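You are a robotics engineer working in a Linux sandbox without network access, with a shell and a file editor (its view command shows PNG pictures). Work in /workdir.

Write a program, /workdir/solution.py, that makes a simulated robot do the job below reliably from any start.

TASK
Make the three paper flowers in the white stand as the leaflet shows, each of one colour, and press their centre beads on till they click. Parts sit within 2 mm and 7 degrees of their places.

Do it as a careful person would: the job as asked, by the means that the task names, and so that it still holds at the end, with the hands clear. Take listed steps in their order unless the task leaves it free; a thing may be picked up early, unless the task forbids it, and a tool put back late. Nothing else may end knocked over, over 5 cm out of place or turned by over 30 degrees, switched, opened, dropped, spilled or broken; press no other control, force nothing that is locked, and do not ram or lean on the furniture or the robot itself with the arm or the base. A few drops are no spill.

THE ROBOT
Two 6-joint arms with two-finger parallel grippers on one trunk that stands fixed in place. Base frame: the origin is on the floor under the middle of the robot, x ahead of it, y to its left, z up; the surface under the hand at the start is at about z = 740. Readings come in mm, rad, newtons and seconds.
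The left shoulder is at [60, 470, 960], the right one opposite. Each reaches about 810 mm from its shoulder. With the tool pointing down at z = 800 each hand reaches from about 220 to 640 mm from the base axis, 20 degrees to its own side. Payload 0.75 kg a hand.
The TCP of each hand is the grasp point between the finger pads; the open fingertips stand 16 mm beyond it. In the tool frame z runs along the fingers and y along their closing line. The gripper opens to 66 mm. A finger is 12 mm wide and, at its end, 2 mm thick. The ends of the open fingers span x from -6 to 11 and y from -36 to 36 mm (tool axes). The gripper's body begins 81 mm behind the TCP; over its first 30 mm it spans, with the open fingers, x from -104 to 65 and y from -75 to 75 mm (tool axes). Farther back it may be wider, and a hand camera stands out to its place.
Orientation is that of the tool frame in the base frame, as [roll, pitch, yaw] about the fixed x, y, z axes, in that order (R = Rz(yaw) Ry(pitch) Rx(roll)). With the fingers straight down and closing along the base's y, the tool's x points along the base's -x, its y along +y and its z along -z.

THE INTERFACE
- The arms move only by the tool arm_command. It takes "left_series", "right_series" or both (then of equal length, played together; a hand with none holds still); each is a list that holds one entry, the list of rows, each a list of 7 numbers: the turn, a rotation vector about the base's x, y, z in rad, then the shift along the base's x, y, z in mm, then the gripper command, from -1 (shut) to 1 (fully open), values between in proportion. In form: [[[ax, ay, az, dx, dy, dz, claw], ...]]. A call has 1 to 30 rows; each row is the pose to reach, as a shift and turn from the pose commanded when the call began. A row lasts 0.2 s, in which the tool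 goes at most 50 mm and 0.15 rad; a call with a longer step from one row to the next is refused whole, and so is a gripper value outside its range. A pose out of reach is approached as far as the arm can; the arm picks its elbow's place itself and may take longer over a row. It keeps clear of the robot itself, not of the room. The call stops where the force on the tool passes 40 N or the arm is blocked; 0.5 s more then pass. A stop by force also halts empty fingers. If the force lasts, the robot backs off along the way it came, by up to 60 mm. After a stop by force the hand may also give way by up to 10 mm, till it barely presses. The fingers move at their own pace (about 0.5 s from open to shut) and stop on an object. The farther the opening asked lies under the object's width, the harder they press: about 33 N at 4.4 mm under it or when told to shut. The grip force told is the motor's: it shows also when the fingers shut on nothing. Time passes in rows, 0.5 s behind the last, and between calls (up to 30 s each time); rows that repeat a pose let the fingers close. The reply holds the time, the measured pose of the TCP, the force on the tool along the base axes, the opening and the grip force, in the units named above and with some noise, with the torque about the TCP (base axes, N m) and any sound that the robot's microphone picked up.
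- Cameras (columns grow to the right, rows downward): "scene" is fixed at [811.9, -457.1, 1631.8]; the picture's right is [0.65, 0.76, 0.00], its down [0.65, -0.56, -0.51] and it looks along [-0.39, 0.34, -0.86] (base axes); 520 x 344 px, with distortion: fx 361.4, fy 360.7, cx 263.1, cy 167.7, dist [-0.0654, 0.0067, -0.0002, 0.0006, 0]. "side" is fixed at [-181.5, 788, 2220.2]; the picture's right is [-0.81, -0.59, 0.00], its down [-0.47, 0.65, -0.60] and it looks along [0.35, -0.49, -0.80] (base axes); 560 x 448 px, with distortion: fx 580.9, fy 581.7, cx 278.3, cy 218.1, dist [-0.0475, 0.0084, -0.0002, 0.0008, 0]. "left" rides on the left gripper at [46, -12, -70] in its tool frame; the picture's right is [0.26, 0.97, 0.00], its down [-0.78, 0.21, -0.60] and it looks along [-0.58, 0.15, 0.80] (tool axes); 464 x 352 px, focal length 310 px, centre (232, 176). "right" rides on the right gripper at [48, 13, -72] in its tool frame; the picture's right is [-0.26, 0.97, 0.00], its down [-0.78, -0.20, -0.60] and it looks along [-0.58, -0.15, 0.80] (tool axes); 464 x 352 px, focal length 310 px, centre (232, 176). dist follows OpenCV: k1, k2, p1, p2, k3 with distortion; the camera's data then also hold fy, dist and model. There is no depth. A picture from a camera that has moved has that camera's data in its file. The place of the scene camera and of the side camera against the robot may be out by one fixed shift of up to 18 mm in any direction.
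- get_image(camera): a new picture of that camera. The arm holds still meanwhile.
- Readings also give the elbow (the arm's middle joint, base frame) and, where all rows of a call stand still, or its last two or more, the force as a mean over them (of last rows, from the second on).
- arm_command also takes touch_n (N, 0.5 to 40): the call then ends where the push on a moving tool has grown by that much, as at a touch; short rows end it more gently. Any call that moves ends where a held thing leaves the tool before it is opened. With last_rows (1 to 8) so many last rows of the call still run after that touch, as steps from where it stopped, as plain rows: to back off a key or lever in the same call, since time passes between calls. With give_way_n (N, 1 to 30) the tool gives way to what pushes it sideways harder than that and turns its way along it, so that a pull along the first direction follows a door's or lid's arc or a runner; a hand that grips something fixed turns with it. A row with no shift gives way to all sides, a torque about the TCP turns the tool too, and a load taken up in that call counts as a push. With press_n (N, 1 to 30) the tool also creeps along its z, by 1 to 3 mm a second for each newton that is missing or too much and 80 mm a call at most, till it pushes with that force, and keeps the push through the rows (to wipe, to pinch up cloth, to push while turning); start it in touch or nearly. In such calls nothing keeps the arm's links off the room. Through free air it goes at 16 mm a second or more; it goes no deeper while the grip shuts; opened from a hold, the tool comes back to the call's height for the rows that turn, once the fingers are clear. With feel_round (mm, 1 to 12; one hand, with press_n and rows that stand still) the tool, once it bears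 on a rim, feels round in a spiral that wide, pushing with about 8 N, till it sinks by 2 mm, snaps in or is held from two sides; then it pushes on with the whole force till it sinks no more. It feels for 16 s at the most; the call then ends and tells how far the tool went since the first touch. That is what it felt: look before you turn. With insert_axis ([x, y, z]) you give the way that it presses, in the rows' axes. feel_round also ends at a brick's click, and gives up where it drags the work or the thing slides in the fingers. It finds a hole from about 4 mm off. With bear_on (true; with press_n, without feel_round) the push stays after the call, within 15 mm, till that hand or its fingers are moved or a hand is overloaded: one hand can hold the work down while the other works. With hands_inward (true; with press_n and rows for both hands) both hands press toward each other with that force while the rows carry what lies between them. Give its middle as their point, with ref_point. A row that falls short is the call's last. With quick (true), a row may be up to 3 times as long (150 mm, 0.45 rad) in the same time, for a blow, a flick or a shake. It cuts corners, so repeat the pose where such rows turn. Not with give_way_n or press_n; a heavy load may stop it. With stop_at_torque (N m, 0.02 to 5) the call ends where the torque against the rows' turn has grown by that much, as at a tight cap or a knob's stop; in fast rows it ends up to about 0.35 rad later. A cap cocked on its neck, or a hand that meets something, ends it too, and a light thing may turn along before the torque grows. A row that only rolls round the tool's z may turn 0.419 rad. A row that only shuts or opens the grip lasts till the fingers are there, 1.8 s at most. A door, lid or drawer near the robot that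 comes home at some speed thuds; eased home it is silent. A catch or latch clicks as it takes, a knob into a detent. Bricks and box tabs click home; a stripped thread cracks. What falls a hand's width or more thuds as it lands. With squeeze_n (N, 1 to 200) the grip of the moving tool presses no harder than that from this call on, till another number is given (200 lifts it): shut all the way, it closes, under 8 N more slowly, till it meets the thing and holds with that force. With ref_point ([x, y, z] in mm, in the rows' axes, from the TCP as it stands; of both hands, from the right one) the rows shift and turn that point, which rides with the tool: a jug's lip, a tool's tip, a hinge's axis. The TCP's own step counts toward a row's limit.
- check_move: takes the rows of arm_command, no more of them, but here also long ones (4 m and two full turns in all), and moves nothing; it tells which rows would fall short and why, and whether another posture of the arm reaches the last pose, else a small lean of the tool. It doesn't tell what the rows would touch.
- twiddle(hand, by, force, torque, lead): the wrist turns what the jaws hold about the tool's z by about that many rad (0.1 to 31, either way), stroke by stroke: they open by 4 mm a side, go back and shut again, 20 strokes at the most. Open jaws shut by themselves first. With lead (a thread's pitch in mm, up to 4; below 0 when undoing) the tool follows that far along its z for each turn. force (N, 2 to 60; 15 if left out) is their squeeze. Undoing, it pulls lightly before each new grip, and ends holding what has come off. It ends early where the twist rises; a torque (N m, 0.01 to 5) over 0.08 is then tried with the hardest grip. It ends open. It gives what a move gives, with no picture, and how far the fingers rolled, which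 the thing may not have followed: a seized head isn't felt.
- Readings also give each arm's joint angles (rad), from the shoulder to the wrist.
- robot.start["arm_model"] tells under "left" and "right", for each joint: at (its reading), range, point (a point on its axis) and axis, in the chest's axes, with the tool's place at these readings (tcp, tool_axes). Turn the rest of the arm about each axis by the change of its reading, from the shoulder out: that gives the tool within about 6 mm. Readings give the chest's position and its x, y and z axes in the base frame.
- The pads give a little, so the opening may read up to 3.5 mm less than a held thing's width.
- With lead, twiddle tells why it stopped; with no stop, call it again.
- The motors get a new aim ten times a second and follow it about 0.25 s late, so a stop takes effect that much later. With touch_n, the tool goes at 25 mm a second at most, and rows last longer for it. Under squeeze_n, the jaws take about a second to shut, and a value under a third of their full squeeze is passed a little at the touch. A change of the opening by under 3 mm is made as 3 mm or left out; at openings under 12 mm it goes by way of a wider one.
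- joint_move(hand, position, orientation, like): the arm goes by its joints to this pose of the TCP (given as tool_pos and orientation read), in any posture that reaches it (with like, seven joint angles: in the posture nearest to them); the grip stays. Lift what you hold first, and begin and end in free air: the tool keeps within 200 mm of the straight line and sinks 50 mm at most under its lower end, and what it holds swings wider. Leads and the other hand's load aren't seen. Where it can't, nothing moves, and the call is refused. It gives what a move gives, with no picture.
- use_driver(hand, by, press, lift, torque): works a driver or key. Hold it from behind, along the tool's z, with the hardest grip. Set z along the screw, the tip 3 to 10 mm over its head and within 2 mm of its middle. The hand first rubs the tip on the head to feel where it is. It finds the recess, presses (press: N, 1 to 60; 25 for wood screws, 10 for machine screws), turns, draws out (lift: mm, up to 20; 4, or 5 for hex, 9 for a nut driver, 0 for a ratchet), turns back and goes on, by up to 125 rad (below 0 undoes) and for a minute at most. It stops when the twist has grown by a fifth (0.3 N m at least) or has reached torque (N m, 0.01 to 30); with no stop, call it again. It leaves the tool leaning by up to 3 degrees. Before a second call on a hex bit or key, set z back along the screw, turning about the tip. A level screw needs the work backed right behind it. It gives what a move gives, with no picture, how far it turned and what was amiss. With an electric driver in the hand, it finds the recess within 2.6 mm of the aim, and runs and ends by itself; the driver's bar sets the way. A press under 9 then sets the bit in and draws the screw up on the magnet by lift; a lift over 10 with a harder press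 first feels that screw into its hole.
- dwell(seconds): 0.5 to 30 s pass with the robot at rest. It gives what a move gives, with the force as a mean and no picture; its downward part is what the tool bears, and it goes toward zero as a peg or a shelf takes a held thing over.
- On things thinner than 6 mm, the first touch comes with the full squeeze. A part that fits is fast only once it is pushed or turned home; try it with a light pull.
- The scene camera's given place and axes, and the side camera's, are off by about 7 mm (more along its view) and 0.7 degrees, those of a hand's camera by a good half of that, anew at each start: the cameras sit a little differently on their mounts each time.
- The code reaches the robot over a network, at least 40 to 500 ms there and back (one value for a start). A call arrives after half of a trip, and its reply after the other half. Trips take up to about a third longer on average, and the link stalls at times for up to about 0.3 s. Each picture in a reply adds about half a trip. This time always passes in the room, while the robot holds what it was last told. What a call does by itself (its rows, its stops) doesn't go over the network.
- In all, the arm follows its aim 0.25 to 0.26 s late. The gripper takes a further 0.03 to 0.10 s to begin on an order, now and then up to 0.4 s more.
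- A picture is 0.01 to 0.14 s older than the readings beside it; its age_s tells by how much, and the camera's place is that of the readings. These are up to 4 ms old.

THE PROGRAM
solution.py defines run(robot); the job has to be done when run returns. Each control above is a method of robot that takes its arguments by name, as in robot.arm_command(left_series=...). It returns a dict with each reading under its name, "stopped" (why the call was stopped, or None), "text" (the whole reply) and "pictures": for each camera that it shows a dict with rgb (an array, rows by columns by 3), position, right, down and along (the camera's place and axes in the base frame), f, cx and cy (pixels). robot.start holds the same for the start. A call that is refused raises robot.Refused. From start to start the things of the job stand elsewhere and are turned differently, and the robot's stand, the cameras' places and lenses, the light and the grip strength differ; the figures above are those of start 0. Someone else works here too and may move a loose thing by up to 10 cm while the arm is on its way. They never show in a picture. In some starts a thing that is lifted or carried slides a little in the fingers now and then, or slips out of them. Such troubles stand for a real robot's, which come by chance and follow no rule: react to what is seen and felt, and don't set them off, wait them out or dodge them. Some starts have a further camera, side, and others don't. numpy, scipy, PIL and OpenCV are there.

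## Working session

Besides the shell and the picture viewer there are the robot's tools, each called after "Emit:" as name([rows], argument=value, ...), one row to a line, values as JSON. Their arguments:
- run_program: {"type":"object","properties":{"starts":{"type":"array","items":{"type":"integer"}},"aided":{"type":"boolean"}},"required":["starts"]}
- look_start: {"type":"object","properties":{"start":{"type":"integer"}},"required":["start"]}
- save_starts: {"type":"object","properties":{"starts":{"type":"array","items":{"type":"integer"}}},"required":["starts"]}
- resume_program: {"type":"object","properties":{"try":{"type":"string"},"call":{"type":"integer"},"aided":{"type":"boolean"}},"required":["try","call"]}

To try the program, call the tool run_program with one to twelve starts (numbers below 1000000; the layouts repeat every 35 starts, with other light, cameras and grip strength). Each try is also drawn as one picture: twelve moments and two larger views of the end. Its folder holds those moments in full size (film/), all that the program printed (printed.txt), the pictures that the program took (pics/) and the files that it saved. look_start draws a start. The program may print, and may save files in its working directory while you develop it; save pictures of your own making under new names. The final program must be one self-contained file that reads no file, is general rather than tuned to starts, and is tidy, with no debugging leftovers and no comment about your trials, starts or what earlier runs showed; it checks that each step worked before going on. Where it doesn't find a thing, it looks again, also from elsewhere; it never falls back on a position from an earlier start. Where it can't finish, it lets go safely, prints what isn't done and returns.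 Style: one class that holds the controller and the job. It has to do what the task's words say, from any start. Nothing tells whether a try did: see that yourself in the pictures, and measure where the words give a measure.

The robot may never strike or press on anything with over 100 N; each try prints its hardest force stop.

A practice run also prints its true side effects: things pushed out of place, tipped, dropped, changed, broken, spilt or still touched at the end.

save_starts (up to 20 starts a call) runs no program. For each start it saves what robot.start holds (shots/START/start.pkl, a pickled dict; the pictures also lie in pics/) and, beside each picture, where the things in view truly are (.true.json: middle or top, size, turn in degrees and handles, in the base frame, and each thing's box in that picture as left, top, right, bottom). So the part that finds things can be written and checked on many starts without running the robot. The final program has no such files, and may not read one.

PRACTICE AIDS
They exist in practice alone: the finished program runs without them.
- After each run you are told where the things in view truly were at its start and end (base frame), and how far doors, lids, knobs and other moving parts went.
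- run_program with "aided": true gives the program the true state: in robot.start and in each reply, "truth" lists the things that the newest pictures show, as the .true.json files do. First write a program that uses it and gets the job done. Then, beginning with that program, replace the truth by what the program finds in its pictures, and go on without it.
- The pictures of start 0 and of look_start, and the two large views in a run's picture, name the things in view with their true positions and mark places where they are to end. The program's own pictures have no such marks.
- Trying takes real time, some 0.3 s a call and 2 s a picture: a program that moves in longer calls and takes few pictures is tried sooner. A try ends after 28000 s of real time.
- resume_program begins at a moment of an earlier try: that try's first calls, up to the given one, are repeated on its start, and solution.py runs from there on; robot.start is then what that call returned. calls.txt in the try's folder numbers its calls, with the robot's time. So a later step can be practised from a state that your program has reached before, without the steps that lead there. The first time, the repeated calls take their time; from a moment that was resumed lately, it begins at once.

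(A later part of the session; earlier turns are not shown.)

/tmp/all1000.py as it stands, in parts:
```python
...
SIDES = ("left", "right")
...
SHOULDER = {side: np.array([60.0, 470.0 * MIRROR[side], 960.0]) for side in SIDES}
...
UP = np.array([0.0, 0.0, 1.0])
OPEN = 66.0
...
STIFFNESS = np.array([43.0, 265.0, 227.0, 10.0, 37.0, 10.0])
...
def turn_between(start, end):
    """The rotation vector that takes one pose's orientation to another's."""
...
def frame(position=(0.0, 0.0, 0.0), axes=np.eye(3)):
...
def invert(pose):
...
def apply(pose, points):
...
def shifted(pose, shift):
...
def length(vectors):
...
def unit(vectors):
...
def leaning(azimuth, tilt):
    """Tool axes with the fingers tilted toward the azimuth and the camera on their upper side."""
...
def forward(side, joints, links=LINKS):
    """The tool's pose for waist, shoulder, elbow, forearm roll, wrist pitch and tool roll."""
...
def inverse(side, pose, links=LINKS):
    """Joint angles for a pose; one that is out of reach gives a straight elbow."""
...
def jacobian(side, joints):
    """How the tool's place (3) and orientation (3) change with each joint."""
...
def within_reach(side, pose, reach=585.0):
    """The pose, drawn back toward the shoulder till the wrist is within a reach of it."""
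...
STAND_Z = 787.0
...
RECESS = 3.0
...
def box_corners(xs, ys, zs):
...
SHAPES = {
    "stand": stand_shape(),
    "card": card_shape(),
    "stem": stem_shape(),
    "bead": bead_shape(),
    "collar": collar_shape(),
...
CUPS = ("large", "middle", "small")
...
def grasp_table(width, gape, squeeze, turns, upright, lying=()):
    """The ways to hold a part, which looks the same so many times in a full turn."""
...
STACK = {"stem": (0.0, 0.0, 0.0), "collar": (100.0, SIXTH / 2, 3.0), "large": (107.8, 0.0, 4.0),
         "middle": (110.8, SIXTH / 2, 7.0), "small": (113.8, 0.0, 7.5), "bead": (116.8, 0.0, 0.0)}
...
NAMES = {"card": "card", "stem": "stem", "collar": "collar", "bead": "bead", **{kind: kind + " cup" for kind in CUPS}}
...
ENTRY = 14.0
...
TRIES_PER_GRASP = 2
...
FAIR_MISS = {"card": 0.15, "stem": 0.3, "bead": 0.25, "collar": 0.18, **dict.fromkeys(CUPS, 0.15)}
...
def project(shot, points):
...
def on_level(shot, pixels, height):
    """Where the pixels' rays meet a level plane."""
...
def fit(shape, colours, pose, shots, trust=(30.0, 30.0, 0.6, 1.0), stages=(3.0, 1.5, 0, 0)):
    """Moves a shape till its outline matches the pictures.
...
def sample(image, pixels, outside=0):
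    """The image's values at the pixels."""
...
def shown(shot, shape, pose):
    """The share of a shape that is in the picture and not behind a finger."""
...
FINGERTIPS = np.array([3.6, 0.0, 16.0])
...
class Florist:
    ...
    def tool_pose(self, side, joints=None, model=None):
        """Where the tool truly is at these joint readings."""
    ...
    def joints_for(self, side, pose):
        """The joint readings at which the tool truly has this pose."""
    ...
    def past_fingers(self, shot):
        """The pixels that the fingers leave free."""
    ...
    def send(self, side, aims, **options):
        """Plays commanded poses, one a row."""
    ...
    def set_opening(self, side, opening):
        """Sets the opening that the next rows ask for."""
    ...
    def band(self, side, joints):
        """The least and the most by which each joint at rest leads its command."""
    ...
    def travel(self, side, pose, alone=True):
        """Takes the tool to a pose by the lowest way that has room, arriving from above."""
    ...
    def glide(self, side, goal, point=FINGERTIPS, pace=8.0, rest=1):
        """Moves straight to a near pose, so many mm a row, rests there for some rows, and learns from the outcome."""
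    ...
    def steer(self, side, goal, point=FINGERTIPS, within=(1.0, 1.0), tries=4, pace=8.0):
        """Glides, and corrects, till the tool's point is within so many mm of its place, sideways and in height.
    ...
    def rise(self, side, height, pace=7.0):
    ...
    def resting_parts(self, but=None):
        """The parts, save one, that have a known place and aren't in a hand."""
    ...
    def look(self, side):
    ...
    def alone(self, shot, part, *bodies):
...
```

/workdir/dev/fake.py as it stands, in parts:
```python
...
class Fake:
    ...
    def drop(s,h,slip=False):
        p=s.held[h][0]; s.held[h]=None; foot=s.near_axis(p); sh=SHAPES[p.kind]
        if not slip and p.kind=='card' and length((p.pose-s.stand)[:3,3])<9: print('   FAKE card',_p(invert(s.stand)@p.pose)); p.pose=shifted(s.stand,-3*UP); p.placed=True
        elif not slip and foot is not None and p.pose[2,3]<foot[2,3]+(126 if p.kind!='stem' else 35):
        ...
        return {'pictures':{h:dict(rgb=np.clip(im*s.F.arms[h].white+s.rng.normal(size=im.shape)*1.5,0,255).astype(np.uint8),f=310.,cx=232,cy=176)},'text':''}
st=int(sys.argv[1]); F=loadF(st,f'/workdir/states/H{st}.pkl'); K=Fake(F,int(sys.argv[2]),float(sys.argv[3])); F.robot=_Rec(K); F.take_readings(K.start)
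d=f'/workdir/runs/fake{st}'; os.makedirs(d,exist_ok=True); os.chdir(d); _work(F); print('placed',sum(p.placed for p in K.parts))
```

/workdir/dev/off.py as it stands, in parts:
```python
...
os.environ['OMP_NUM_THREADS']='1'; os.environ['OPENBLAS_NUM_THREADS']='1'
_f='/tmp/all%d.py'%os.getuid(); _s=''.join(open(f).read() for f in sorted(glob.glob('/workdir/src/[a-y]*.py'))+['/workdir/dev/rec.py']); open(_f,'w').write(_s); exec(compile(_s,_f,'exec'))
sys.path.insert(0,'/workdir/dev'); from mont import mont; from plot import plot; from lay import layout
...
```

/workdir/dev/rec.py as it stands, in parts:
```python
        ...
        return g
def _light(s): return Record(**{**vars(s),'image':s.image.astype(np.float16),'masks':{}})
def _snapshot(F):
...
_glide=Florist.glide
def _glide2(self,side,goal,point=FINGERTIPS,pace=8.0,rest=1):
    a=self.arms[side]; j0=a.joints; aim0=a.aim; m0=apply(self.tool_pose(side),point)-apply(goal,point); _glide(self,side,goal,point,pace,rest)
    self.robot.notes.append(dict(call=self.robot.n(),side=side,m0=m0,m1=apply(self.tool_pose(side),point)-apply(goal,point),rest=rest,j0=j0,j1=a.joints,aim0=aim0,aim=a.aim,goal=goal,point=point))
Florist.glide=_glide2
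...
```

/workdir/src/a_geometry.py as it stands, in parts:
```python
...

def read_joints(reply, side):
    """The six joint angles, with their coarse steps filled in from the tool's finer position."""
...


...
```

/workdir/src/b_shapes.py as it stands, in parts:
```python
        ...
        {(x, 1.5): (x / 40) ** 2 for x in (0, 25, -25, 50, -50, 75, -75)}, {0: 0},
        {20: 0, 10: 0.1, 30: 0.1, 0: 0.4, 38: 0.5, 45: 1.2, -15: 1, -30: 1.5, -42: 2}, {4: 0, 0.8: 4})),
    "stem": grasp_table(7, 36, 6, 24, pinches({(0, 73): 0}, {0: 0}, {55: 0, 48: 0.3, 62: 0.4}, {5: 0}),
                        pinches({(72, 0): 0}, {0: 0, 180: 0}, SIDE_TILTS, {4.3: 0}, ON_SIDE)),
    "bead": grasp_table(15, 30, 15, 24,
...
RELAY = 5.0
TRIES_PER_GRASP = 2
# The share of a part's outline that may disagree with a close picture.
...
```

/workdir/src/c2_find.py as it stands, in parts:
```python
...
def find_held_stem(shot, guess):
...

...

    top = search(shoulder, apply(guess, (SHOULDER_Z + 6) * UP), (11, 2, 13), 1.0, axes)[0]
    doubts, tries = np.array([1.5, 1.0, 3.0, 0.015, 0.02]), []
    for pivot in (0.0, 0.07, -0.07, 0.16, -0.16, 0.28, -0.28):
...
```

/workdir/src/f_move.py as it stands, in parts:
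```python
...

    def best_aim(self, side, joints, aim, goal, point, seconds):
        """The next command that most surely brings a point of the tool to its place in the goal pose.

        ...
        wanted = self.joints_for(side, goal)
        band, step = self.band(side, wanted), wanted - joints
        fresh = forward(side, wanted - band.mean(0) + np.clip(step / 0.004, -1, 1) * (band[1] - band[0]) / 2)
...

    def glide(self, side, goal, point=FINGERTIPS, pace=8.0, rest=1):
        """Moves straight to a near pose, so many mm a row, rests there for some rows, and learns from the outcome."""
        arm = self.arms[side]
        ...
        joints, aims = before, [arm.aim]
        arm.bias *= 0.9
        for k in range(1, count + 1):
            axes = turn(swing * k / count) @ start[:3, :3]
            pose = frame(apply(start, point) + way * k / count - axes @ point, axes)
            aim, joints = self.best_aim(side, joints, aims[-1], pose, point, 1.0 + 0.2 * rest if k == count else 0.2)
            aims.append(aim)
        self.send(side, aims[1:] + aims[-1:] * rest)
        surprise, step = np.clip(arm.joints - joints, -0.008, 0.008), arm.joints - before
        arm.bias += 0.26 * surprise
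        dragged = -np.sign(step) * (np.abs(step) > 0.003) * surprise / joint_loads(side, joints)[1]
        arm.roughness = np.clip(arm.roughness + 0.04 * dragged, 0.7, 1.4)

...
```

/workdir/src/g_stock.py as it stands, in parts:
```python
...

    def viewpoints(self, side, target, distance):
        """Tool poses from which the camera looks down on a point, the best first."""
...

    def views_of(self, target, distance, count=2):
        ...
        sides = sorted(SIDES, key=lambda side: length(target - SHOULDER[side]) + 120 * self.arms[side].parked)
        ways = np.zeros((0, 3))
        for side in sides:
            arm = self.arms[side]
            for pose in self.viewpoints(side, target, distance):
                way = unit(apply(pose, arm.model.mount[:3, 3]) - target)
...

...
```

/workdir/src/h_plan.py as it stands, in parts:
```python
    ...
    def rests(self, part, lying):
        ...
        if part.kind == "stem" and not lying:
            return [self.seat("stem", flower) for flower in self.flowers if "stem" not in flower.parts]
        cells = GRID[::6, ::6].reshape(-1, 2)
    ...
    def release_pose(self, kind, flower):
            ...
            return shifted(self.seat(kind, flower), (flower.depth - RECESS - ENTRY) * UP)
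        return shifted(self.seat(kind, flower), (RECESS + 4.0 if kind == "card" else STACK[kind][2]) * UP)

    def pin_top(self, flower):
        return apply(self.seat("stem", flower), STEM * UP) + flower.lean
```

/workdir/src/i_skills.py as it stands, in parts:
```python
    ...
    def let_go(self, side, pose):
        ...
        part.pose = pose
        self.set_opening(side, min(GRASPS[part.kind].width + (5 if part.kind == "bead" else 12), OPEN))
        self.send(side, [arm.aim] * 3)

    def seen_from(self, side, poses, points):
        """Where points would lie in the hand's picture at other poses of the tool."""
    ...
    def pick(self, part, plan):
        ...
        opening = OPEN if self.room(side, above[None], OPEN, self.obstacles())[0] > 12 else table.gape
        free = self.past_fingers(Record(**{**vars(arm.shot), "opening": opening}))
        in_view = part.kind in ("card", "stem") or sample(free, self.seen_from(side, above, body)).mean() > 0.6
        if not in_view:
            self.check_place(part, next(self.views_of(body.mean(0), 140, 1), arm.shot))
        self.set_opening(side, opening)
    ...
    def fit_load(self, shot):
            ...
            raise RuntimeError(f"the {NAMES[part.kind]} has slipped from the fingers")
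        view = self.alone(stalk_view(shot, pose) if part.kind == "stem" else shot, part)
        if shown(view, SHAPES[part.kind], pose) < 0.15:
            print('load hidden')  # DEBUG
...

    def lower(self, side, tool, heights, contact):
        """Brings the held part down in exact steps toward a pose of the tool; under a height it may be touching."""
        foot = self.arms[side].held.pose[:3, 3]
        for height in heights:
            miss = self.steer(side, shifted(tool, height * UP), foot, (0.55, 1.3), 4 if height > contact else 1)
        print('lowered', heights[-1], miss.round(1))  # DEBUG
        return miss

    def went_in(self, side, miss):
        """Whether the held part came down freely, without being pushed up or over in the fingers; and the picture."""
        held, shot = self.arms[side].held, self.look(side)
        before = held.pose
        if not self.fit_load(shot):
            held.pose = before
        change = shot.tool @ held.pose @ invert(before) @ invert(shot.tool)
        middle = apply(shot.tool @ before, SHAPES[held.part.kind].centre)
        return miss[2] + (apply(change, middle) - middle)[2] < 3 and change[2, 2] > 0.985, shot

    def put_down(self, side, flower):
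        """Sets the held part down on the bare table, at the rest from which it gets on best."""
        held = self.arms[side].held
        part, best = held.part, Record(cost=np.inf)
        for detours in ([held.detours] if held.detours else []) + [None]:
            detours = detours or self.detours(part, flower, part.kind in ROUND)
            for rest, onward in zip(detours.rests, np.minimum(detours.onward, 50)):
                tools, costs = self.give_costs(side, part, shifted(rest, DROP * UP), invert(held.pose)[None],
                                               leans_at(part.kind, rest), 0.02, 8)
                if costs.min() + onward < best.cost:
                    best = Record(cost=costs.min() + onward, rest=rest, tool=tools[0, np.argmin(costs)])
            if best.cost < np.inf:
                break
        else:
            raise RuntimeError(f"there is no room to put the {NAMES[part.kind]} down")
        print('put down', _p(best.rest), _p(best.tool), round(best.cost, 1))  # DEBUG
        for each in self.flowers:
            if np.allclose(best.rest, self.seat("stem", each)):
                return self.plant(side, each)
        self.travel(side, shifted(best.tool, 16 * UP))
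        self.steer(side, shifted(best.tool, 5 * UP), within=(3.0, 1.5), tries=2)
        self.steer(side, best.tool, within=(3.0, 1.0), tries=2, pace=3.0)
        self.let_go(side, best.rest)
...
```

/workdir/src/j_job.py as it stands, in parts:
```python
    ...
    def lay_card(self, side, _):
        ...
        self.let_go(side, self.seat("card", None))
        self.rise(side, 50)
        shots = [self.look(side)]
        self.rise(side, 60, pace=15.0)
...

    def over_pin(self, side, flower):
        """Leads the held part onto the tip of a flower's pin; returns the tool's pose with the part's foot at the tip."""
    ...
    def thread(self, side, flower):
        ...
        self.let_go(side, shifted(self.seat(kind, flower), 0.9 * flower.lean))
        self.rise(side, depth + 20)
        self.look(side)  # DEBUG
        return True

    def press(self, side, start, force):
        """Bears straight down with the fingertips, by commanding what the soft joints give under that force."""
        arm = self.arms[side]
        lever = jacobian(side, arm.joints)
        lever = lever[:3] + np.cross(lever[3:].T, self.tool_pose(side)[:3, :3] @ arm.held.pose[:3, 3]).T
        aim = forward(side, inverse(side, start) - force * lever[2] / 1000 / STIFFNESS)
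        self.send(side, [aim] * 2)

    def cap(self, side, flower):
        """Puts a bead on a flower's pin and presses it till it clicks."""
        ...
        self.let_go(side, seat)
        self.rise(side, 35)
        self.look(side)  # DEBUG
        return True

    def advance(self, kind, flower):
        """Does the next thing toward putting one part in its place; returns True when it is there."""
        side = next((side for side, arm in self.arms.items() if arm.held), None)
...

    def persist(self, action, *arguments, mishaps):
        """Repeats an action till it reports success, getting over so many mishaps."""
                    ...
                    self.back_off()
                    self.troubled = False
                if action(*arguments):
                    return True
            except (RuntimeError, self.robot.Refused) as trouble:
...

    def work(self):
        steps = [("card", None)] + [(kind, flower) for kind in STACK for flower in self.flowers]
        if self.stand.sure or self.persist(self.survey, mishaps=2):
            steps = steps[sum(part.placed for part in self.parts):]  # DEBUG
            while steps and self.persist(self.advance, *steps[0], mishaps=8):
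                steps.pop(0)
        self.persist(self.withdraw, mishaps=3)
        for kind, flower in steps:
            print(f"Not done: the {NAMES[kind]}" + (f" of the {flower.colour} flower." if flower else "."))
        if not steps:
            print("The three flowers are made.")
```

View /workdir/view/a.png

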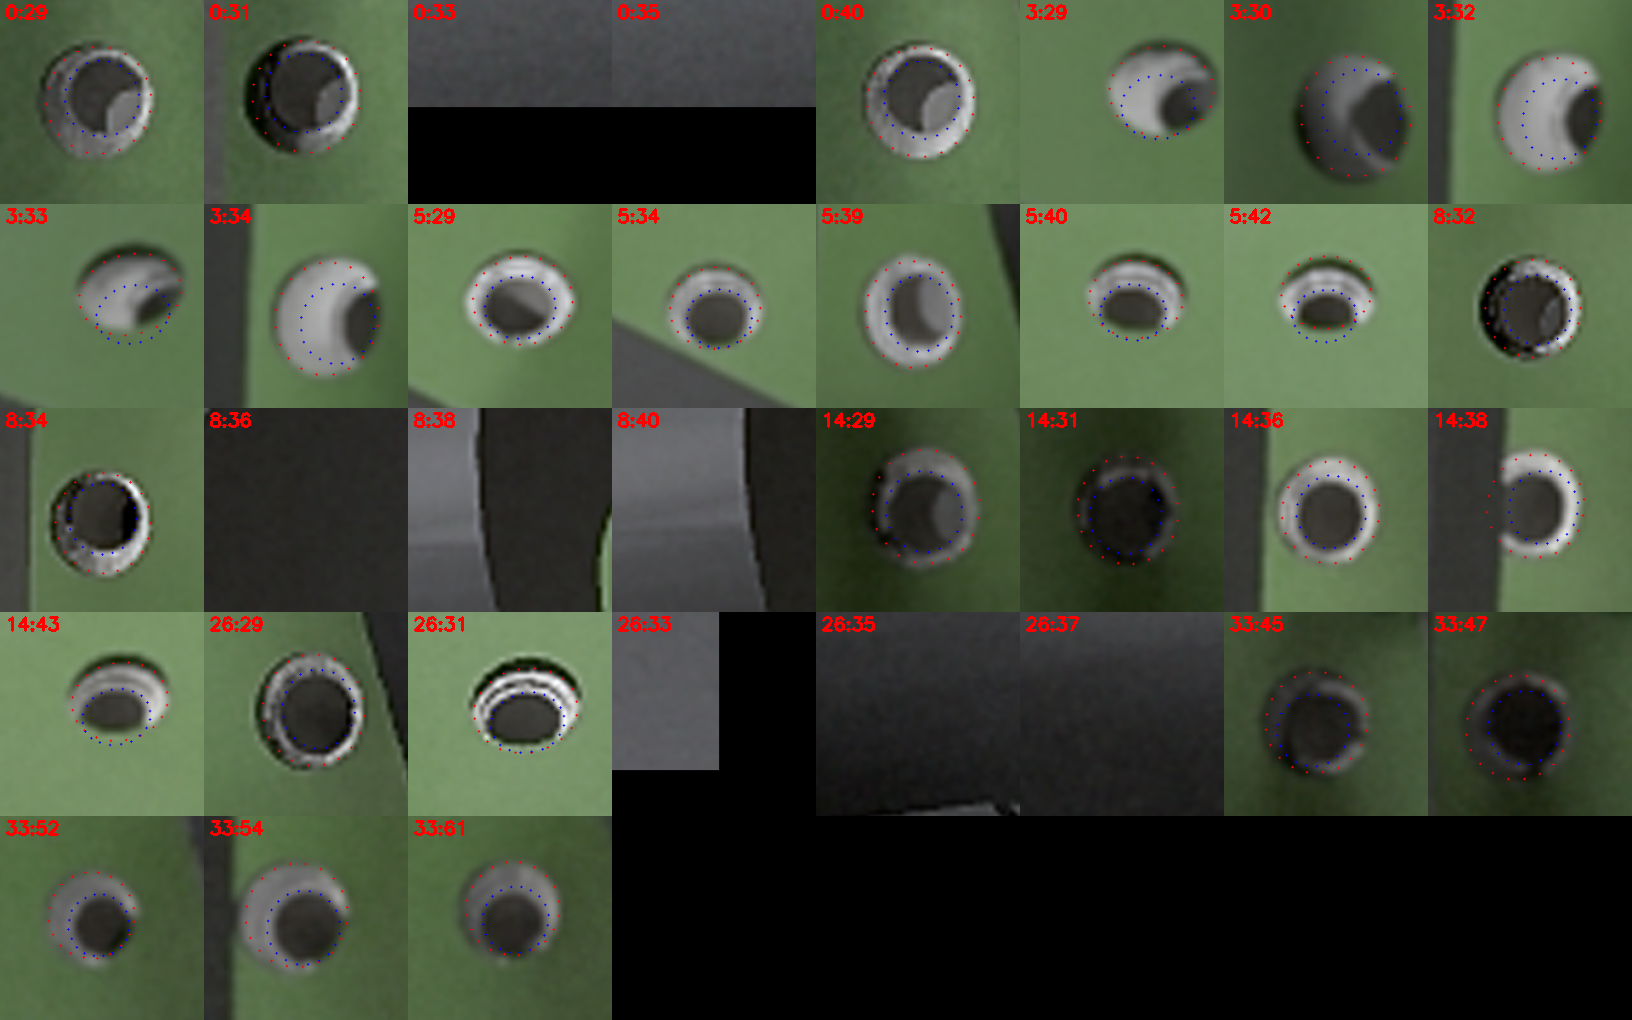

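```bash
cd /workdir && python3 - <<'E'
def sub(f,*pairs):
    s=open(f).read()
    for a,b in pairs:
        assert s.count(a)==1,(f,a,s.count(a))
        s=s.replace(a,b)
    open(f,'w').write(s)
def between(f,a,b,new):
    s=open(f).read(); i=s.index(a); j=s.index(b,i) if b else len(s); open(f,'w').write(s[:i]+new+s[j:])
open('dev/ed.py','w').write('''def sub(f,*pairs):
    f='/workdir/src/'+f+'.py'; s=open(f).read()
    for a,b in pairs:
        assert s.count(a)==1,(f,a,s.count(a))
        s=s.replace(a,b)
    open(f,'w').write(s)
def between(f,a,b,new):
    f='/workdir/src/'+f+'.py'; s=open(f).read(); assert s.count(a)==1,(a,s.count(a)); i=s.index(a); j=s.index(b,i) if b else len(s); open(f,'w').write(s[:i]+new+s[j:])
''')
exec(open('dev/ed.py').read())
sub('c2_find',("3.0, 0.015, 0.02]","3.0, 0.03, 0.025]"))
sub('b_shapes',("{4: 0, 0.8: 4}","{3.5: 0, 0.8: 4}"),("{(0, 73): 0}","{(0, 79): 0}"),("{(72, 0): 0}","{(78, 0): 0}"),("grasp_table(7, 36, 6, 24","grasp_table(7, 36, 8, 24"),("TRIES_PER_GRASP = 2","TRIES_PER_GRASP = 3"))
sub('a_geometry',('''def read_joints(''','''def give_under(side, joints, point, force):
    """By how much the joints fall behind their commands when a point of the tool exerts a force."""
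    lever = jacobian(side, joints)
    lever = lever[:3] + np.cross(lever[3:].T, forward(side, joints)[:3, :3] @ point).T
    return force @ lever / 1000 / STIFFNESS


def read_joints('''))
sub('d_head',("self.troubled = False\n","self.troubled = False\n        self.laid = None\n"))
sub('f_move',
("def best_aim(self, side, joints, aim, goal, point, seconds):","def best_aim(self, side, joints, aim, goal, point, seconds, force):"),
("band, step = self.band(side, wanted), wanted - joints","band, step = self.band(side, wanted) - give_under(side, wanted, point, force), wanted - joints"),
('''pace=8.0, rest=1):
        """Moves straight to a near pose, so many mm a row, rests there for some rows, and learns from the outcome."""''',
'''pace=8.0, rest=1, force=None):
        """Moves straight to a near pose, so many mm a row, and rests there for some rows.

        In free air it learns from the outcome. In touch it is given the force that the point is to exert.
        """'''),
("        arm.bias *= 0.9\n","        arm.bias *= 0.9 if force is None else 1.0\n"),
("1.0 + 0.2 * rest if k == count else 0.2)","1.0 + 0.2 * rest if k == count else 0.2,\n                                        np.zeros(3) if force is None else force)"),
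("        self.send(side, aims[1:] + aims[-1:] * rest)\n","        self.send(side, aims[1:] + aims[-1:] * rest)\n        if force is not None:\n            return\n"))
sub('h_plan',("RECESS + 4.0 if","RECESS + 5.0 if"),
('''            return [self.seat("stem", flower) for flower in self.flowers if "stem" not in flower.parts]''',
'''            return [self.seat("stem", flower) for flower in self.flowers if not self.stem_in(flower, but=part)]'''),
('''    def pin_top(''','''    def stem_in(self, flower, but=None):
        """The stem, save one, that stands in a flower's hole, or None."""
        return next((part for part in self.resting_parts(but) if part.kind == "stem" and part.pose[2, 2] > 0.9
                     and length(part.pose[:3, 3] - self.seat("stem", flower)[:3, 3]) < 12), None)

    def pin_top('''))
sub('i_skills',
('''(5 if part.kind == "bead" else 12)''','''(6 if part.kind in ("bead", "card") else 12)'''),
('''        view = self.alone(stalk_view(shot, pose) if part.kind == "stem" else shot, part)
        if shown(view''','''        if part.kind == "stem":
            seen = find_held_stem(shot, pose) if held.pose[0, 2] > 0.3 else None
            print('load stem', None if seen is None else ((seen - pose)[:3, 3].round(1), np.degrees(turn_between(pose, seen)).round(1)), shot.opening)  # DEBUG
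            held.pose = held.pose if seen is None else invert(shot.tool) @ seen
            return seen is not None
        view = self.alone(shot, part)
        if shown(view'''))
between('i_skills','    def lower(','    def put_down(','''    def lower(self, side, tool, heights, contact):
        """Brings the held part down in exact steps toward a pose of the tool; under a height it may be touching.

        It gives up where the part is held up. Returns by how much the tool is still too high.
        """
        foot = self.arms[side].held.pose[:3, 3]
        for height in heights:
            if height > contact:
                self.steer(side, shifted(tool, height * UP), foot, (0.55, 1.3))
            else:
                self.glide(side, shifted(tool, height * UP), foot, force=np.zeros(3))
            place = apply(self.tool_pose(side), foot) - apply(tool, foot)
            print('  lowered', round(height, 1), (place - height * UP).round(1))  # DEBUG
            if height <= contact and place[2] > height + 3.5:
                break
        return place[2] - heights[-1]

    def went_in(self, side, left):
        """Whether the held part came down freely, without being pushed up or over in the fingers; and the picture."""
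        held, shot = self.arms[side].held, self.look(side)
        before = held.pose
        if not self.fit_load(shot):
            held.pose = before
        change = shot.tool @ held.pose @ invert(before) @ invert(shot.tool)
        middle = apply(shot.tool @ before, SHAPES[held.part.kind].centre)
        return left + (apply(change, middle) - middle)[2] < 3 and change[2, 2] > 0.985, shot

    def nudge(self, spot, shift):
        """Bears lightly on a spot of a flat thing with shut fingertips, and draws it along by a small shift."""
        corner, obstacles = np.array([-1.4, 0, 16]), self.obstacles()
        tilts = np.radians(np.repeat([20, 30, 40, 50], 24))
        poses = frame(spot, leaning(np.tile(np.arange(24) * np.pi / 12, 4), tilts)) @ frame(-corner)
        costs = np.array([self.pose_costs(side, shifted(poses, 6 * UP), 0, obstacles, 20) + tilts + 1.5 * arm.parked
                          + 0.1 * length(self.joints_for(side, poses) - arm.joints) for side, arm in self.arms.items()])
        if costs.min() == np.inf:
            raise RuntimeError("the fingertips don't reach the spot")
        hand, best = np.unravel_index(np.argmin(costs), costs.shape)
        side, pose = SIDES[hand], poses[best]
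        self.set_opening(side, 0)
        self.travel(side, shifted(pose, 14 * UP))
        self.steer(side, shifted(pose, 4 * UP), corner, (2.0, 1.5), 2)
        self.glide(side, pose, corner, 3.0, force=-NUDGE * UP)
        start = self.tool_pose(side)
        for drag in (0.4, 0.7, 1.0):
            self.glide(side, shifted(start, shift), corner, 1.5, force=NUDGE * (drag * unit(shift) - UP))
            gone = apply(self.tool_pose(side), corner) - apply(start, corner)
            print('nudge', side, shift.round(1), drag, gone.round(1), (apply(start, corner) - spot).round(1))  # DEBUG
            if gone @ unit(shift) > length(shift) - 0.7:
                break
        self.glide(side, self.tool_pose(side), corner, force=-0.5 * NUDGE * UP)
        self.glide(side, shifted(self.tool_pose(side), 10 * UP), corner, 4.0, force=np.zeros(3))

''')
sub('i_skills',('''                return self.plant(side, each)''','''                self.plant(side, each)
                part.sure = True
                return'''))
sub('b_shapes',("TRIES_PER_GRASP = 3\n","TRIES_PER_GRASP = 3\n# The force with which a fingertip bears on the card, in N.\nNUDGE = 2.0\n"))
between('j_job','''        self.rise(side, 50)
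        shots''','    def over_pin(','''        self.rise(side, 20)

    def settle_card(self, side, part, _):
        """Looks at the card in the stand, and draws each of its ends into the recess if it lies on the rim."""
        ends = box_corners((-87, 87), [0], [RECESS])
        view = within_reach(side, shifted(self.tool_pose(side), (STAND_Z + 135 - self.tool_pose(side)[2, 3]) * UP))
        for left in range(5, -1, -1):
            self.set_opening(side, OPEN)
            self.travel(side, view)
            for shot in chain([self.look(side)], self.views_of(self.stand.pose[:3, 3], 250)):
                rim = find_rim(shot, self.stand.pose)
                if rim is not None:
                    break
            else:
                self.stand.sure = False
                raise RuntimeError("the stand isn't where it was")
            seat = shifted(rim, -RECESS * UP)
            card, miss = fit(SHAPES["card"], ["green"], seat, [shot], (5, 0.01, 1e-4, 0.05), (4, 2, 0, 0))
            self.move_stand(frame(on_level(shot, project(shot, rim[:3, 3]), STAND_Z), rim[:3, :3]))
            offsets = apply(invert(seat) @ card, ends) - ends
            print('card seat', offsets.round(1).tolist(), round(float(miss), 3), 'rim z', rim[2, 3].round(1))  # DEBUG
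            if miss > FAIR_MISS["card"] or length(offsets).max() > 14:
                return False
            if np.abs(offsets).max() < (0.85 if left > 3 else 1.1) or not left:
                return length(offsets).max() < 2
            worst = np.argmax(length(offsets))
            shift = -self.stand.pose[:3, :3] @ offsets[worst]
            self.nudge(apply(self.seat("card", None), ends[worst] + offsets[worst] + UP), shift + 0.4 * unit(shift))

    def plant(self, side, flower):
        """Stands a stem in its hole. Each further try aims a little to one side, the way that the stem swings."""
        held = self.arms[side].held
        _, tool = self.line_up(side, flower, find_card_hole, apply(self.stand.pose, [flower.x, 0, -RECESS]), 5, 16)
        tool = shifted(tool, (-1.5, 0, 1.5)[held.tries % 3] * unit(np.cross(tool[:3, 1], UP)))
        self.travel(side, shifted(tool, 16 * UP))
        for heights in ((9, 5, 1, -4.5), (-9, -ENTRY)):
            if not self.went_in(side, self.lower(side, tool, heights, RECESS))[0]:
                raise RuntimeError("the stem missed its hole")
        self.let_go(side, self.seat("stem", flower))
        self.rise(side, 65)

    def check_stem(self, side, part, flower):
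        """Whether a stem's pin is seen over its hole."""
        flower.lean = np.zeros(3)
        nominal = self.pin_top(flower)
        for shot in chain([self.look(side)], self.views_of(nominal, 130)):
            top = find_pin(shot, nominal, 9)
            if top is not None:
                flower.lean = top - nominal
                print('planted', flower.lean.round(1))  # DEBUG
                return True
        return False

''')
sub('j_job',('''        self.rise(side, depth + 20)
        self.look(side)  # DEBUG
        return True
''','''        self.rise(side, depth + 20)

    def check_petals(self, side, part, flower):
        self.look(side)  # DEBUG
        return True
'''),('''        self.rise(side, 35)
        self.look(side)  # DEBUG
        return True
''','''        self.rise(side, 35)

    def check_bead(self, side, part, flower):
        self.look(side)  # DEBUG
        return True
'''))
between('j_job','    def press(','    def cap(','''    def press(self, side, start, force):
        """Bears straight down with the held part, by commanding what the soft joints give under that force."""
        arm = self.arms[side]
        give = give_under(side, arm.joints, arm.held.pose[:3, 3], -force * UP)
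        self.send(side, [forward(side, inverse(side, start) + give)] * 2)

''')
between('j_job','    def advance(','    def persist(','''    def confirm(self, flower):
        """Makes sure that the part last let go is in its place."""
        side, part = self.laid
        check = {"card": self.settle_card, "stem": self.check_stem, "bead": self.check_bead}.get(part.kind, self.check_petals)
        part.placed = part.sure = check(side, part, flower)
        self.laid = None
        if not part.placed:
            part.last, part.pose = part.pose[:3, 3] * [1, 1, 0] + STAND_Z * UP, None
            raise RuntimeError(f"the {NAMES[part.kind]} isn't in its place")
        if flower:
            flower.parts[part.kind] = part

    def advance(self, kind, flower):
        """Does the next thing toward putting one part in its place; returns True when it is there."""
        if not self.stand.sure:
            self.locate_stand()
        side = next((side for side, arm in self.arms.items() if arm.held), None)
        parts = [part for part in self.parts if part.kind == kind and not part.placed
                 and (kind not in CUPS or part.colour == flower.colour)]
        if kind == "stem" and side is None and self.stem_in(flower):
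            self.laid = min(SIDES, key=lambda side: self.arms[side].parked), self.stem_in(flower)
        if self.laid:
            self.confirm(flower)
            return True
        if side is None:
            known = [part for part in parts if part.pose is not None]
            part = self.choose(known, flower) if known else parts[0]
            if part.sure:
                self.pick(part, self.plan(part, flower))
            else:
                self.locate(part)
            return False
        held = self.arms[side].held
        held.tries += 1
        if held.detours or held.tries > TRIES_PER_GRASP or not any(part is held.part for part in parts):
            self.put_down(side, flower)
            return False
        try:
            {"card": self.lay_card, "stem": self.plant, "bead": self.cap}.get(kind, self.thread)(side, flower)
        finally:
            if not self.arms[side].held:
                self.laid, held.part.placed = (side, held.part), True
        return False

''')
between('j_job','    def work(',None,'''    def work(self):
        """Follows the leaflet. A flower that can't be finished is left as it is."""
        steps = [("card", None)] + [(kind, flower) for kind in STACK for flower in self.flowers]
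        ready, undone = self.stand.sure or self.persist(self.survey, mishaps=2), []
        steps = [(k, f) for k, f in steps if not (k in f.parts if f else self.parts[0].placed and self.parts[0].sure)]  # DEBUG
        for kind, flower in steps:
            if not ready or any(other is None or other is flower for _, other in undone):
                undone.append((kind, flower))
            elif not self.persist(self.advance, kind, flower, mishaps=8):
                undone.append((kind, flower))
                self.laid = None
        self.persist(self.withdraw, mishaps=3)
        for kind, flower in undone:
            print(f"Not done: the {NAMES[kind]}" + (f" of the {flower.colour} flower." if flower else "."))
        if not undone:
            print("The three flowers are made.")
''')
s=open('dev/rec.py').read()
s=s.replace("def _glide2(self,side,goal,point=FINGERTIPS,pace=8.0,rest=1):","def _glide2(self,side,goal,point=FINGERTIPS,pace=8.0,rest=1,force=None):").replace("_glide(self,side,goal,point,pace,rest)","_glide(self,side,goal,point,pace,rest,force)").replace("rest=rest,","rest=rest,force=force,")
s=s.replace("def _light(s): return Record(**{**vars(s),'image':s.image.astype(np.float16),'masks':{}})","def _light(s): return Record(**{**{k:v for k,v in vars(s).items() if k!='logs'},'image':s.image.astype(np.float16),'masks':{}})")
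open('dev/rec.py','w').write(s)
E
sed -n 1,40p src/j_job.py; grep -n "^[0-9]* *\[" runs/025_start5/trace.txt | head; grep -h "  \[" runs/025_start*/trace.txt | sed 's/\[[0-9]*\]//' | cut -c1-90 | sort | uniq -c | sort -rn | head -20
```

```text
    # ------------------------------------------------------------ the steps

    def lay_card(self, side, _):
        """Drops the card into the stand's recess, which two of its holes tell the place of."""
        held = self.arms[side].held
        hover = shifted(self.tool_for(side, "card", None), self.stand.pose[:3, 3] + 18 * UP)
        holes = {}
        for x in (-PITCH, PITCH, 0.0):
            hole = self.sight(side, hover, find_hole, apply(self.stand.pose, [x, 0, -RECESS]), 8) if len(holes) < 2 else None
            if hole is not None:
                holes[x] = hole
        if len(holes) < 2:
            raise RuntimeError("there is no view past the card")
        low, high = sorted(holes)
        along = holes[high] - holes[low]
        if abs(length(along) - (high - low)) > 2.5:
            self.stand.sure = False
            raise RuntimeError("the stand's holes don't agree")
        middle = (holes[low] + holes[high] - (low + high) * unit(along)) / 2
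        self.move_stand(frame(middle + RECESS * UP, rotation(2, heading(along))))
        self.travel(side, shifted(self.tool_for(side, "card", None), self.stand.pose[:3, 3] + 18 * UP))
        self.fit_load(self.look(side))
        tool = shifted(self.tool_for(side, "card", None), self.release_pose("card", None)[:3, 3])
        self.lower(side, tool, (5, 0), -1)
        self.let_go(side, self.seat("card", None))
        self.rise(side, 20)

    def settle_card(self, side, part, _):
        """Looks at the card in the stand, and draws each of its ends into the recess if it lies on the rim."""
        ends = box_corners((-87, 87), [0], [RECESS])
        view = within_reach(side, shifted(self.tool_pose(side), (STAND_Z + 135 - self.tool_pose(side)[2, 3]) * UP))
        for left in range(5, -1, -1):
            self.set_opening(side, OPEN)
            self.travel(side, view)
            for shot in chain([self.look(side)], self.views_of(self.stand.pose[:3, 3], 250)):
                rim = find_rim(shot, self.stand.pose)
                if rim is not None:
                    break
            else:
      1    right hand out of reach, approached as far as the arm can: row 15 (row 15: the arm woul
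```

```bash
cd /workdir && python3 - <<'E'
exec(open('dev/ed.py').read())
between('g_stock','    def viewpoints(','        ways = np.zeros((0, 3))','''    def viewpoints(self, side, points, distance):
        """Tool poses from which the camera looks down on some points, the best first."""
        arm = self.arms[side]
        tilts = np.radians(np.repeat([28, 20, 36, 44, 52, 60, 5], 24))
        axes = leaning(np.tile(np.arange(24) * np.pi / 12, 7), tilts)
        eye = arm.model.mount[:3, 3]
        poses = frame(points.mean(0) - axes @ (eye + distance * unit(FINGERTIPS + [4, 0, 0] - eye)), axes)
        costs = self.pose_costs(side, poses, OPEN, self.obstacles(), 10, least=12) + 3 * (tilts - np.radians(28)) ** 2
        costs += 0.1 * length(self.joints_for(side, poses) - arm.joints)
        costs -= 3 * sample(self.free_view(side, OPEN), self.seen_from(side, poses, points)).mean(-1)
        return poses[np.argsort(costs)[:np.isfinite(costs).sum()]]

    def views_of(self, points, distance, count=2):
        """Pictures of some points from different directions, taken one by one, by the working hand if it gets there."""
        points = np.atleast_2d(points)
        target = points.mean(0)
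        sides = sorted(SIDES, key=lambda side: length(target - SHOULDER[side]) + 120 * self.arms[side].parked)
''')
sub('g_stock',("self.viewpoints(side, target, distance)","self.viewpoints(side, points, distance)"))
sub('i_skills',('''    def seen_from(''','''    def free_view(self, side, opening):
        """The pixels of a hand's picture that the fingers leave free at an opening."""
        return self.past_fingers(Record(**{**vars(self.arms[side].shot), "opening": opening}))

    def seen_from('''),
('''        free = self.past_fingers(Record(**{**vars(arm.shot), "opening": opening}))
        in_view = part.kind in ("card", "stem") or sample(free, self.seen_from(side, above, body)).mean() > 0.6''',
'''        in_view = (part.kind in ("card", "stem")
                   or sample(self.free_view(side, opening), self.seen_from(side, above, body)).mean() > 0.6)'''),
("self.views_of(body.mean(0), 140, 1)","self.views_of(body, 140, 1)"))
between('j_job','    def settle_card(','            seat = shifted(rim','''    def settle_card(self, *_):
        """Looks at the card in the stand, and draws each of its ends into the recess if it lies on the rim."""
        ends = box_corners((-87, 87), [0], [RECESS])
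        for left in range(5, -1, -1):
            for shot in self.views_of(apply(self.stand.pose, box_corners(np.linspace(-105, 105, 9), (-34, 34), [0])), 230):
                rim = find_rim(shot, self.stand.pose)
                if rim is not None:
                    break
            else:
                self.stand.sure = False
                raise RuntimeError("the stand isn't where it was")
''')
sub('j_job',('''        held = self.arms[side].held
        hover = shifted''','''        hover = shifted'''))
s=open('dev/fake.py').read()
s=s.replace("p.pose=shifted(s.stand,-3*UP); p.placed=True","p.pose=s.stand@frame([0,float(os.environ.get('CARD',0)),-3]); p.placed=True").replace("F=loadF(st,f'/workdir/states/H{st}.pkl');","F=loadF(st,f'/workdir/states/H{st}.pkl'); F.laid=None;")
open('dev/fake.py','w').write(s)
E
ls states; (CARD=1.5 timeout 500 python3 dev/fake.py 0 1 0 > /tmp/f0.txt 2>&1 &  timeout 500 python3 dev/fake.py 8 1 0 > /tmp/f8.txt 2>&1; wait); tail -n 12 /tmp/f0.txt /tmp/f8.txt; sed -n 1,110p runs/fake0/trace.txt | cut -c1-170
```

```text
G0.pkl
G1.pkl
G13.pkl
G14.pkl
G18.pkl
G26.pkl
G3.pkl
G33.pkl
G5.pkl
G8.pkl
H0.pkl
H1.pkl
H13.pkl
H14.pkl
H18.pkl
H26.pkl
H3.pkl
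H33.pkl
H5.pkl
H8.pkl
==> /tmp/f0.txt <==
Trouble: a green stem isn't seen.
Trouble: a green stem isn't seen.
Trouble: a green stem isn't seen.
Trouble: a green stem isn't seen.
Trouble: a green stem isn't seen.
Trouble: a green stem isn't seen.
calls 1201 pics 517 clock 1967.3000000001653 real s 160 cpu 160
Not done: the stem of the pink flower.
placed 1

==> /tmp/f8.txt <==
Trouble: the stem isn't where it was.
Trouble: the stem isn't where it was.
Trouble: the stem isn't where it was.
Trouble: the stem isn't where it was.
Trouble: the stem isn't where it was.
Trouble: the stem isn't where it was.
calls 397 pics 120 clock 619.2000000000027 real s 65 cpu 64
Not done: the stem of the purple flower.
placed 6
== call 0 t 0 card None
plan card right cost 1.5 take 0.3 grasp 4 direct
   pic 0 call 2 right pick
check card [376.7, -302.6, 756.0] tilt 0.0 az -83 yaw 90.0 -> [376.9, -302.1, 756.0] tilt 0.0 az 0 yaw 90.0 0.0
shut card right 53 miss [ 0.  -0.3  0.1] [376.9, -294.3, 768.6] tilt 30.0 az -90 yaw -90.0
   pic 1 call 7 right pick
load card moved [0.1 0.1 0. ] turn [-0.   0.  -0.3] miss 0.000 shown 0.59 53
== call 7 t 11 card None
travel right 880 3.3 548
   pic 2 call 10 right peek
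load card moved [-0. -0.  0.] turn [-0.  0. -0.] miss 0.000 shown 0.59 53
hole score 1.53
sight [ 1.4 -0.8  0. ]
   pic 3 call 12 right peek
load card moved [0. 0. 0.] turn [-0.  0. -0.] miss 0.000 shown 0.59 53
hole score 1.52
sight [ 1.6 -1.1  0. ]
   pic 4 call 14 right lay_card
load card moved [ 0. -0.  0.] turn [-0.  0. -0.] miss 0.000 shown 0.59 53
  lowered 5 [-0.1  0.5  0.5]
  lowered 0 [-0.3 -0.1 -0.5]
   FAKE card [-0.1, 0.3, 4.4] tilt 0.4 az -82 yaw -180.0
== call 18 t 29 card None
   pic 5 call 20 right views_of
rim [25.9 33. ] 12.0
card seat [[-0.1, 1.6, -0.0], [-0.1, 1.4, -0.0]] 0.0 rim z 788.0
   FAKE touch -4.5 at [ 459.33 -125.74  783.      4.5 ] [459.5, -130.5, 797.2] tilt 19.8 az 92 yaw 89.7
   FAKE touch -5.4 at [ 459.33 -125.74  783.      4.5 ] [460.4, -130.3, 797.3] tilt 19.9 az 91 yaw 89.7
   FAKE touch -5.3 at [ 459.33 -125.74  783.      4.5 ] [460.6, -130.2, 797.5] tilt 19.9 az 91 yaw 89.7
nudge right [1.9 0.2 0. ] 0.4 [ 4.3 -3.8 -2.6] [-1.2 -2.6 -3.4]
   FAKE touch -5.2 at [ 459.33 -125.74  783.      4.5 ] [460.7, -130.3, 797.6] tilt 19.9 az 91 yaw 89.7
   FAKE touch -5.4 at [ 459.33 -125.74  783.      4.5 ] [460.6, -130.4, 797.4] tilt 19.8 az 91 yaw 89.7
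   pic 6 call 28 right views_of
rim [26. 33.] 12.0
card seat [[-0.1, 1.5, -0.0], [-0.1, 1.5, -0.0]] 0.001 rim z 788.2
   FAKE touch -4.8 at [ 459.33 -125.74  783.      4.5 ] [459.8, -130.7, 797.0] tilt 19.8 az 92 yaw 89.7
   FAKE touch -5.6 at [ 459.33 -125.74  783.      4.5 ] [460.5, -130.4, 797.1] tilt 19.8 az 91 yaw 89.8
   FAKE touch -5.4 at [ 459.33 -125.74  783.      4.5 ] [460.4, -130.5, 797.0] tilt 19.8 az 91 yaw 89.8
nudge right [1.9 0.3 0. ] 0.4 [ 3.8 -3.7 -2.8] [-1.  -3.  -3.7]
   FAKE touch -5.3 at [ 459.33 -125.74  783.      4.5 ] [460.2, -130.4, 797.1] tilt 19.8 az 92 yaw 89.8
   FAKE touch -5.2 at [ 459.33 -125.74  783.      4.5 ] [460.1, -130.5, 797.0] tilt 19.8 az 92 yaw 89.8
   FAKE touch -2.6 at [ 459.33 -125.74  783.      4.5 ] [460.2, -130.4, 800.4] tilt 19.4 az 93 yaw 89.7
   pic 7 call 36 right views_of
rim [26. 33.] 12.0
card seat [[0.0, 1.5, -0.0], [0.0, 1.4, -0.0]] 0.001 rim z 788.1
   FAKE touch -2.6 at [ 457.47 -120.01  784.      3.5 ] [456.3, -126.4, 799.7] tilt 20.0 az 91 yaw 90.0
   FAKE touch -2.9 at [ 459.33 -125.74  783.      4.5 ] [460.3, -130.7, 800.0] tilt 20.2 az 90 yaw 90.2
   FAKE touch -5.0 at [ 459.33 -125.74  783.      4.5 ] [460.7, -130.7, 797.7] tilt 20.2 az 90 yaw 90.0
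   FAKE touch -5.0 at [ 459.33 -125.74  783.      4.5 ] [460.8, -130.7, 797.7] tilt 20.2 az 90 yaw 90.0
nudge right [1.9 0.1 0. ] 0.4 [ 4.5 -4.2 -1.9] [-1.2 -2.7 -3.8]
   FAKE touch -4.9 at [ 459.33 -125.74  783.      4.5 ] [461.0, -131.3, 797.6] tilt 20.2 az 90 yaw 90.2
   FAKE touch -5.0 at [ 459.33 -125.74  783.      4.5 ] [461.1, -131.6, 797.3] tilt 20.2 az 90 yaw 90.1
   pic 8 call 44 right views_of
rim [25.9 33. ] 12.0
card seat [[-0.1, 1.5, -0.0], [-0.1, 1.3, -0.0]] 0.001 rim z 788.1
   FAKE touch -5.1 at [ 459.33 -125.74  783.      4.5 ] [460.2, -131.1, 797.3] tilt 19.7 az 92 yaw 89.7
   FAKE touch -5.3 at [ 459.33 -125.74  783.      4.5 ] [460.9, -131.0, 797.3] tilt 19.8 az 91 yaw 89.7
   FAKE touch -5.4 at [ 459.33 -125.74  783.      4.5 ] [460.8, -131.0, 797.1] tilt 19.8 az 91 yaw 89.7
nudge right [1.9 0.2 0. ] 0.4 [ 4.1 -4.3 -2.8] [-0.9 -2.9 -3.6]
   FAKE touch -5.3 at [ 459.33 -125.74  783.      4.5 ] [460.7, -131.1, 797.2] tilt 19.8 az 92 yaw 89.7
   FAKE touch -5.2 at [ 459.33 -125.74  783.      4.5 ] [460.7, -131.1, 797.3] tilt 19.8 az 91 yaw 89.7
   pic 9 call 52 right views_of
rim [26. 33.] 12.0
card seat [[-0.1, 1.5, -0.0], [-0.1, 1.5, -0.0]] 0.001 rim z 788.1
   FAKE touch -3.6 at [448.17  51.67 783.     4.5 ] [443.4, 44.4, 797.0] tilt 29.7 az 76 yaw 75.5
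   FAKE touch -3.4 at [446.53  53.82 784.     3.5 ] [443.2, 44.5, 796.9] tilt 29.7 az 76 yaw 75.5
   FAKE touch -2.9 at [447.03  45.92 784.     3.5 ] [450.0, 39.1, 794.0] tilt 29.7 az 76 yaw 75.4
   FAKE touch -2.9 at [447.03  45.92 784.     3.5 ] [450.0, 39.0, 793.8] tilt 29.7 az 76 yaw 75.4
nudge right [1.9 0.2 0. ] 0.4 [ 6.8 -5.5 -3.1] [-1.8 -2.9 -5.7]
   FAKE touch -2.8 at [447.03  45.92 784.     3.5 ] [449.9, 38.6, 793.8] tilt 29.6 az 76 yaw 75.4
   FAKE touch -2.6 at [447.03  45.92 784.     3.5 ] [450.1, 38.6, 793.8] tilt 29.6 az 76 yaw 75.4
   pic 10 call 60 right views_of
rim [26. 33.] 12.0
card seat [[-0.1, 1.5, -0.0], [-0.1, 1.5, -0.0]] 0.001 rim z 788.0
== call 60 t 88 stem pink
plan stem right cost 0.6 take 0.2 grasp 0 direct
travel right 930 3.1 515
   pic 11 call 63 right pick
pin score 0.67
shut stem right 6 miss [-0.  0. -0.] [439.6, -382.1, 832.3] tilt 55.0 az -90 yaw -90.0
   pic 12 call 68 right pick
stem found 16.0 1.9 26.8 17.5 5.0
load stem (array([ 1.6, -2.2,  0.8]), array([-1.3, -1. ,  0. ])) 6
== call 68 t 104 stem pink
travel right 930 2.0 466
   pic 13 call 70 right peek
stem found 15.3 0.0 27.1 18.1 5.2
load stem (array([0.8, 0.2, 0.1]), array([ 0.1, -0.4, -0. ])) 6
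card hole score 1.54
hole score 0.82
sight [-0.8 -0.9  0. ]
  lowered 9 [-0.3  0.2 -0.1]
  lowered 5 [-0.3 -0.1  0.4]
  lowered 1 [-0.3 -0.   0. ]
  lowered -4.5 [-0.6  0.1 -0.3]
   pic 14 call 76 right went_in
stem found 2.2 2.5 27.0 18.6 7.8
load stem (array([ 0.3,  0. , -0. ]), array([ 0. , -0.1,  0. ])) 6
  lowered -9 [-0.5  0.1 -0.3]
  lowered -14.0 [-0.5  0.3  0.3]
   pic 15 call 79 right went_in
stem found 2.6 1.9 26.8 19.0 8.5
load stem (array([0.5, 0.1, 0.1]), array([ 0.1, -0.3,  0. ])) 6
   FAKE fell stem [399.8, 19.3, 790.5] tilt 88.0 az 20 yaw 20.0 side
== call 81 t 123 stem pink
   pic 16 call 82 right check_stem
pin score 0.23
travel right 930 9.4 225
   pic 17 call 84 right views_of
pin score 0.02
```

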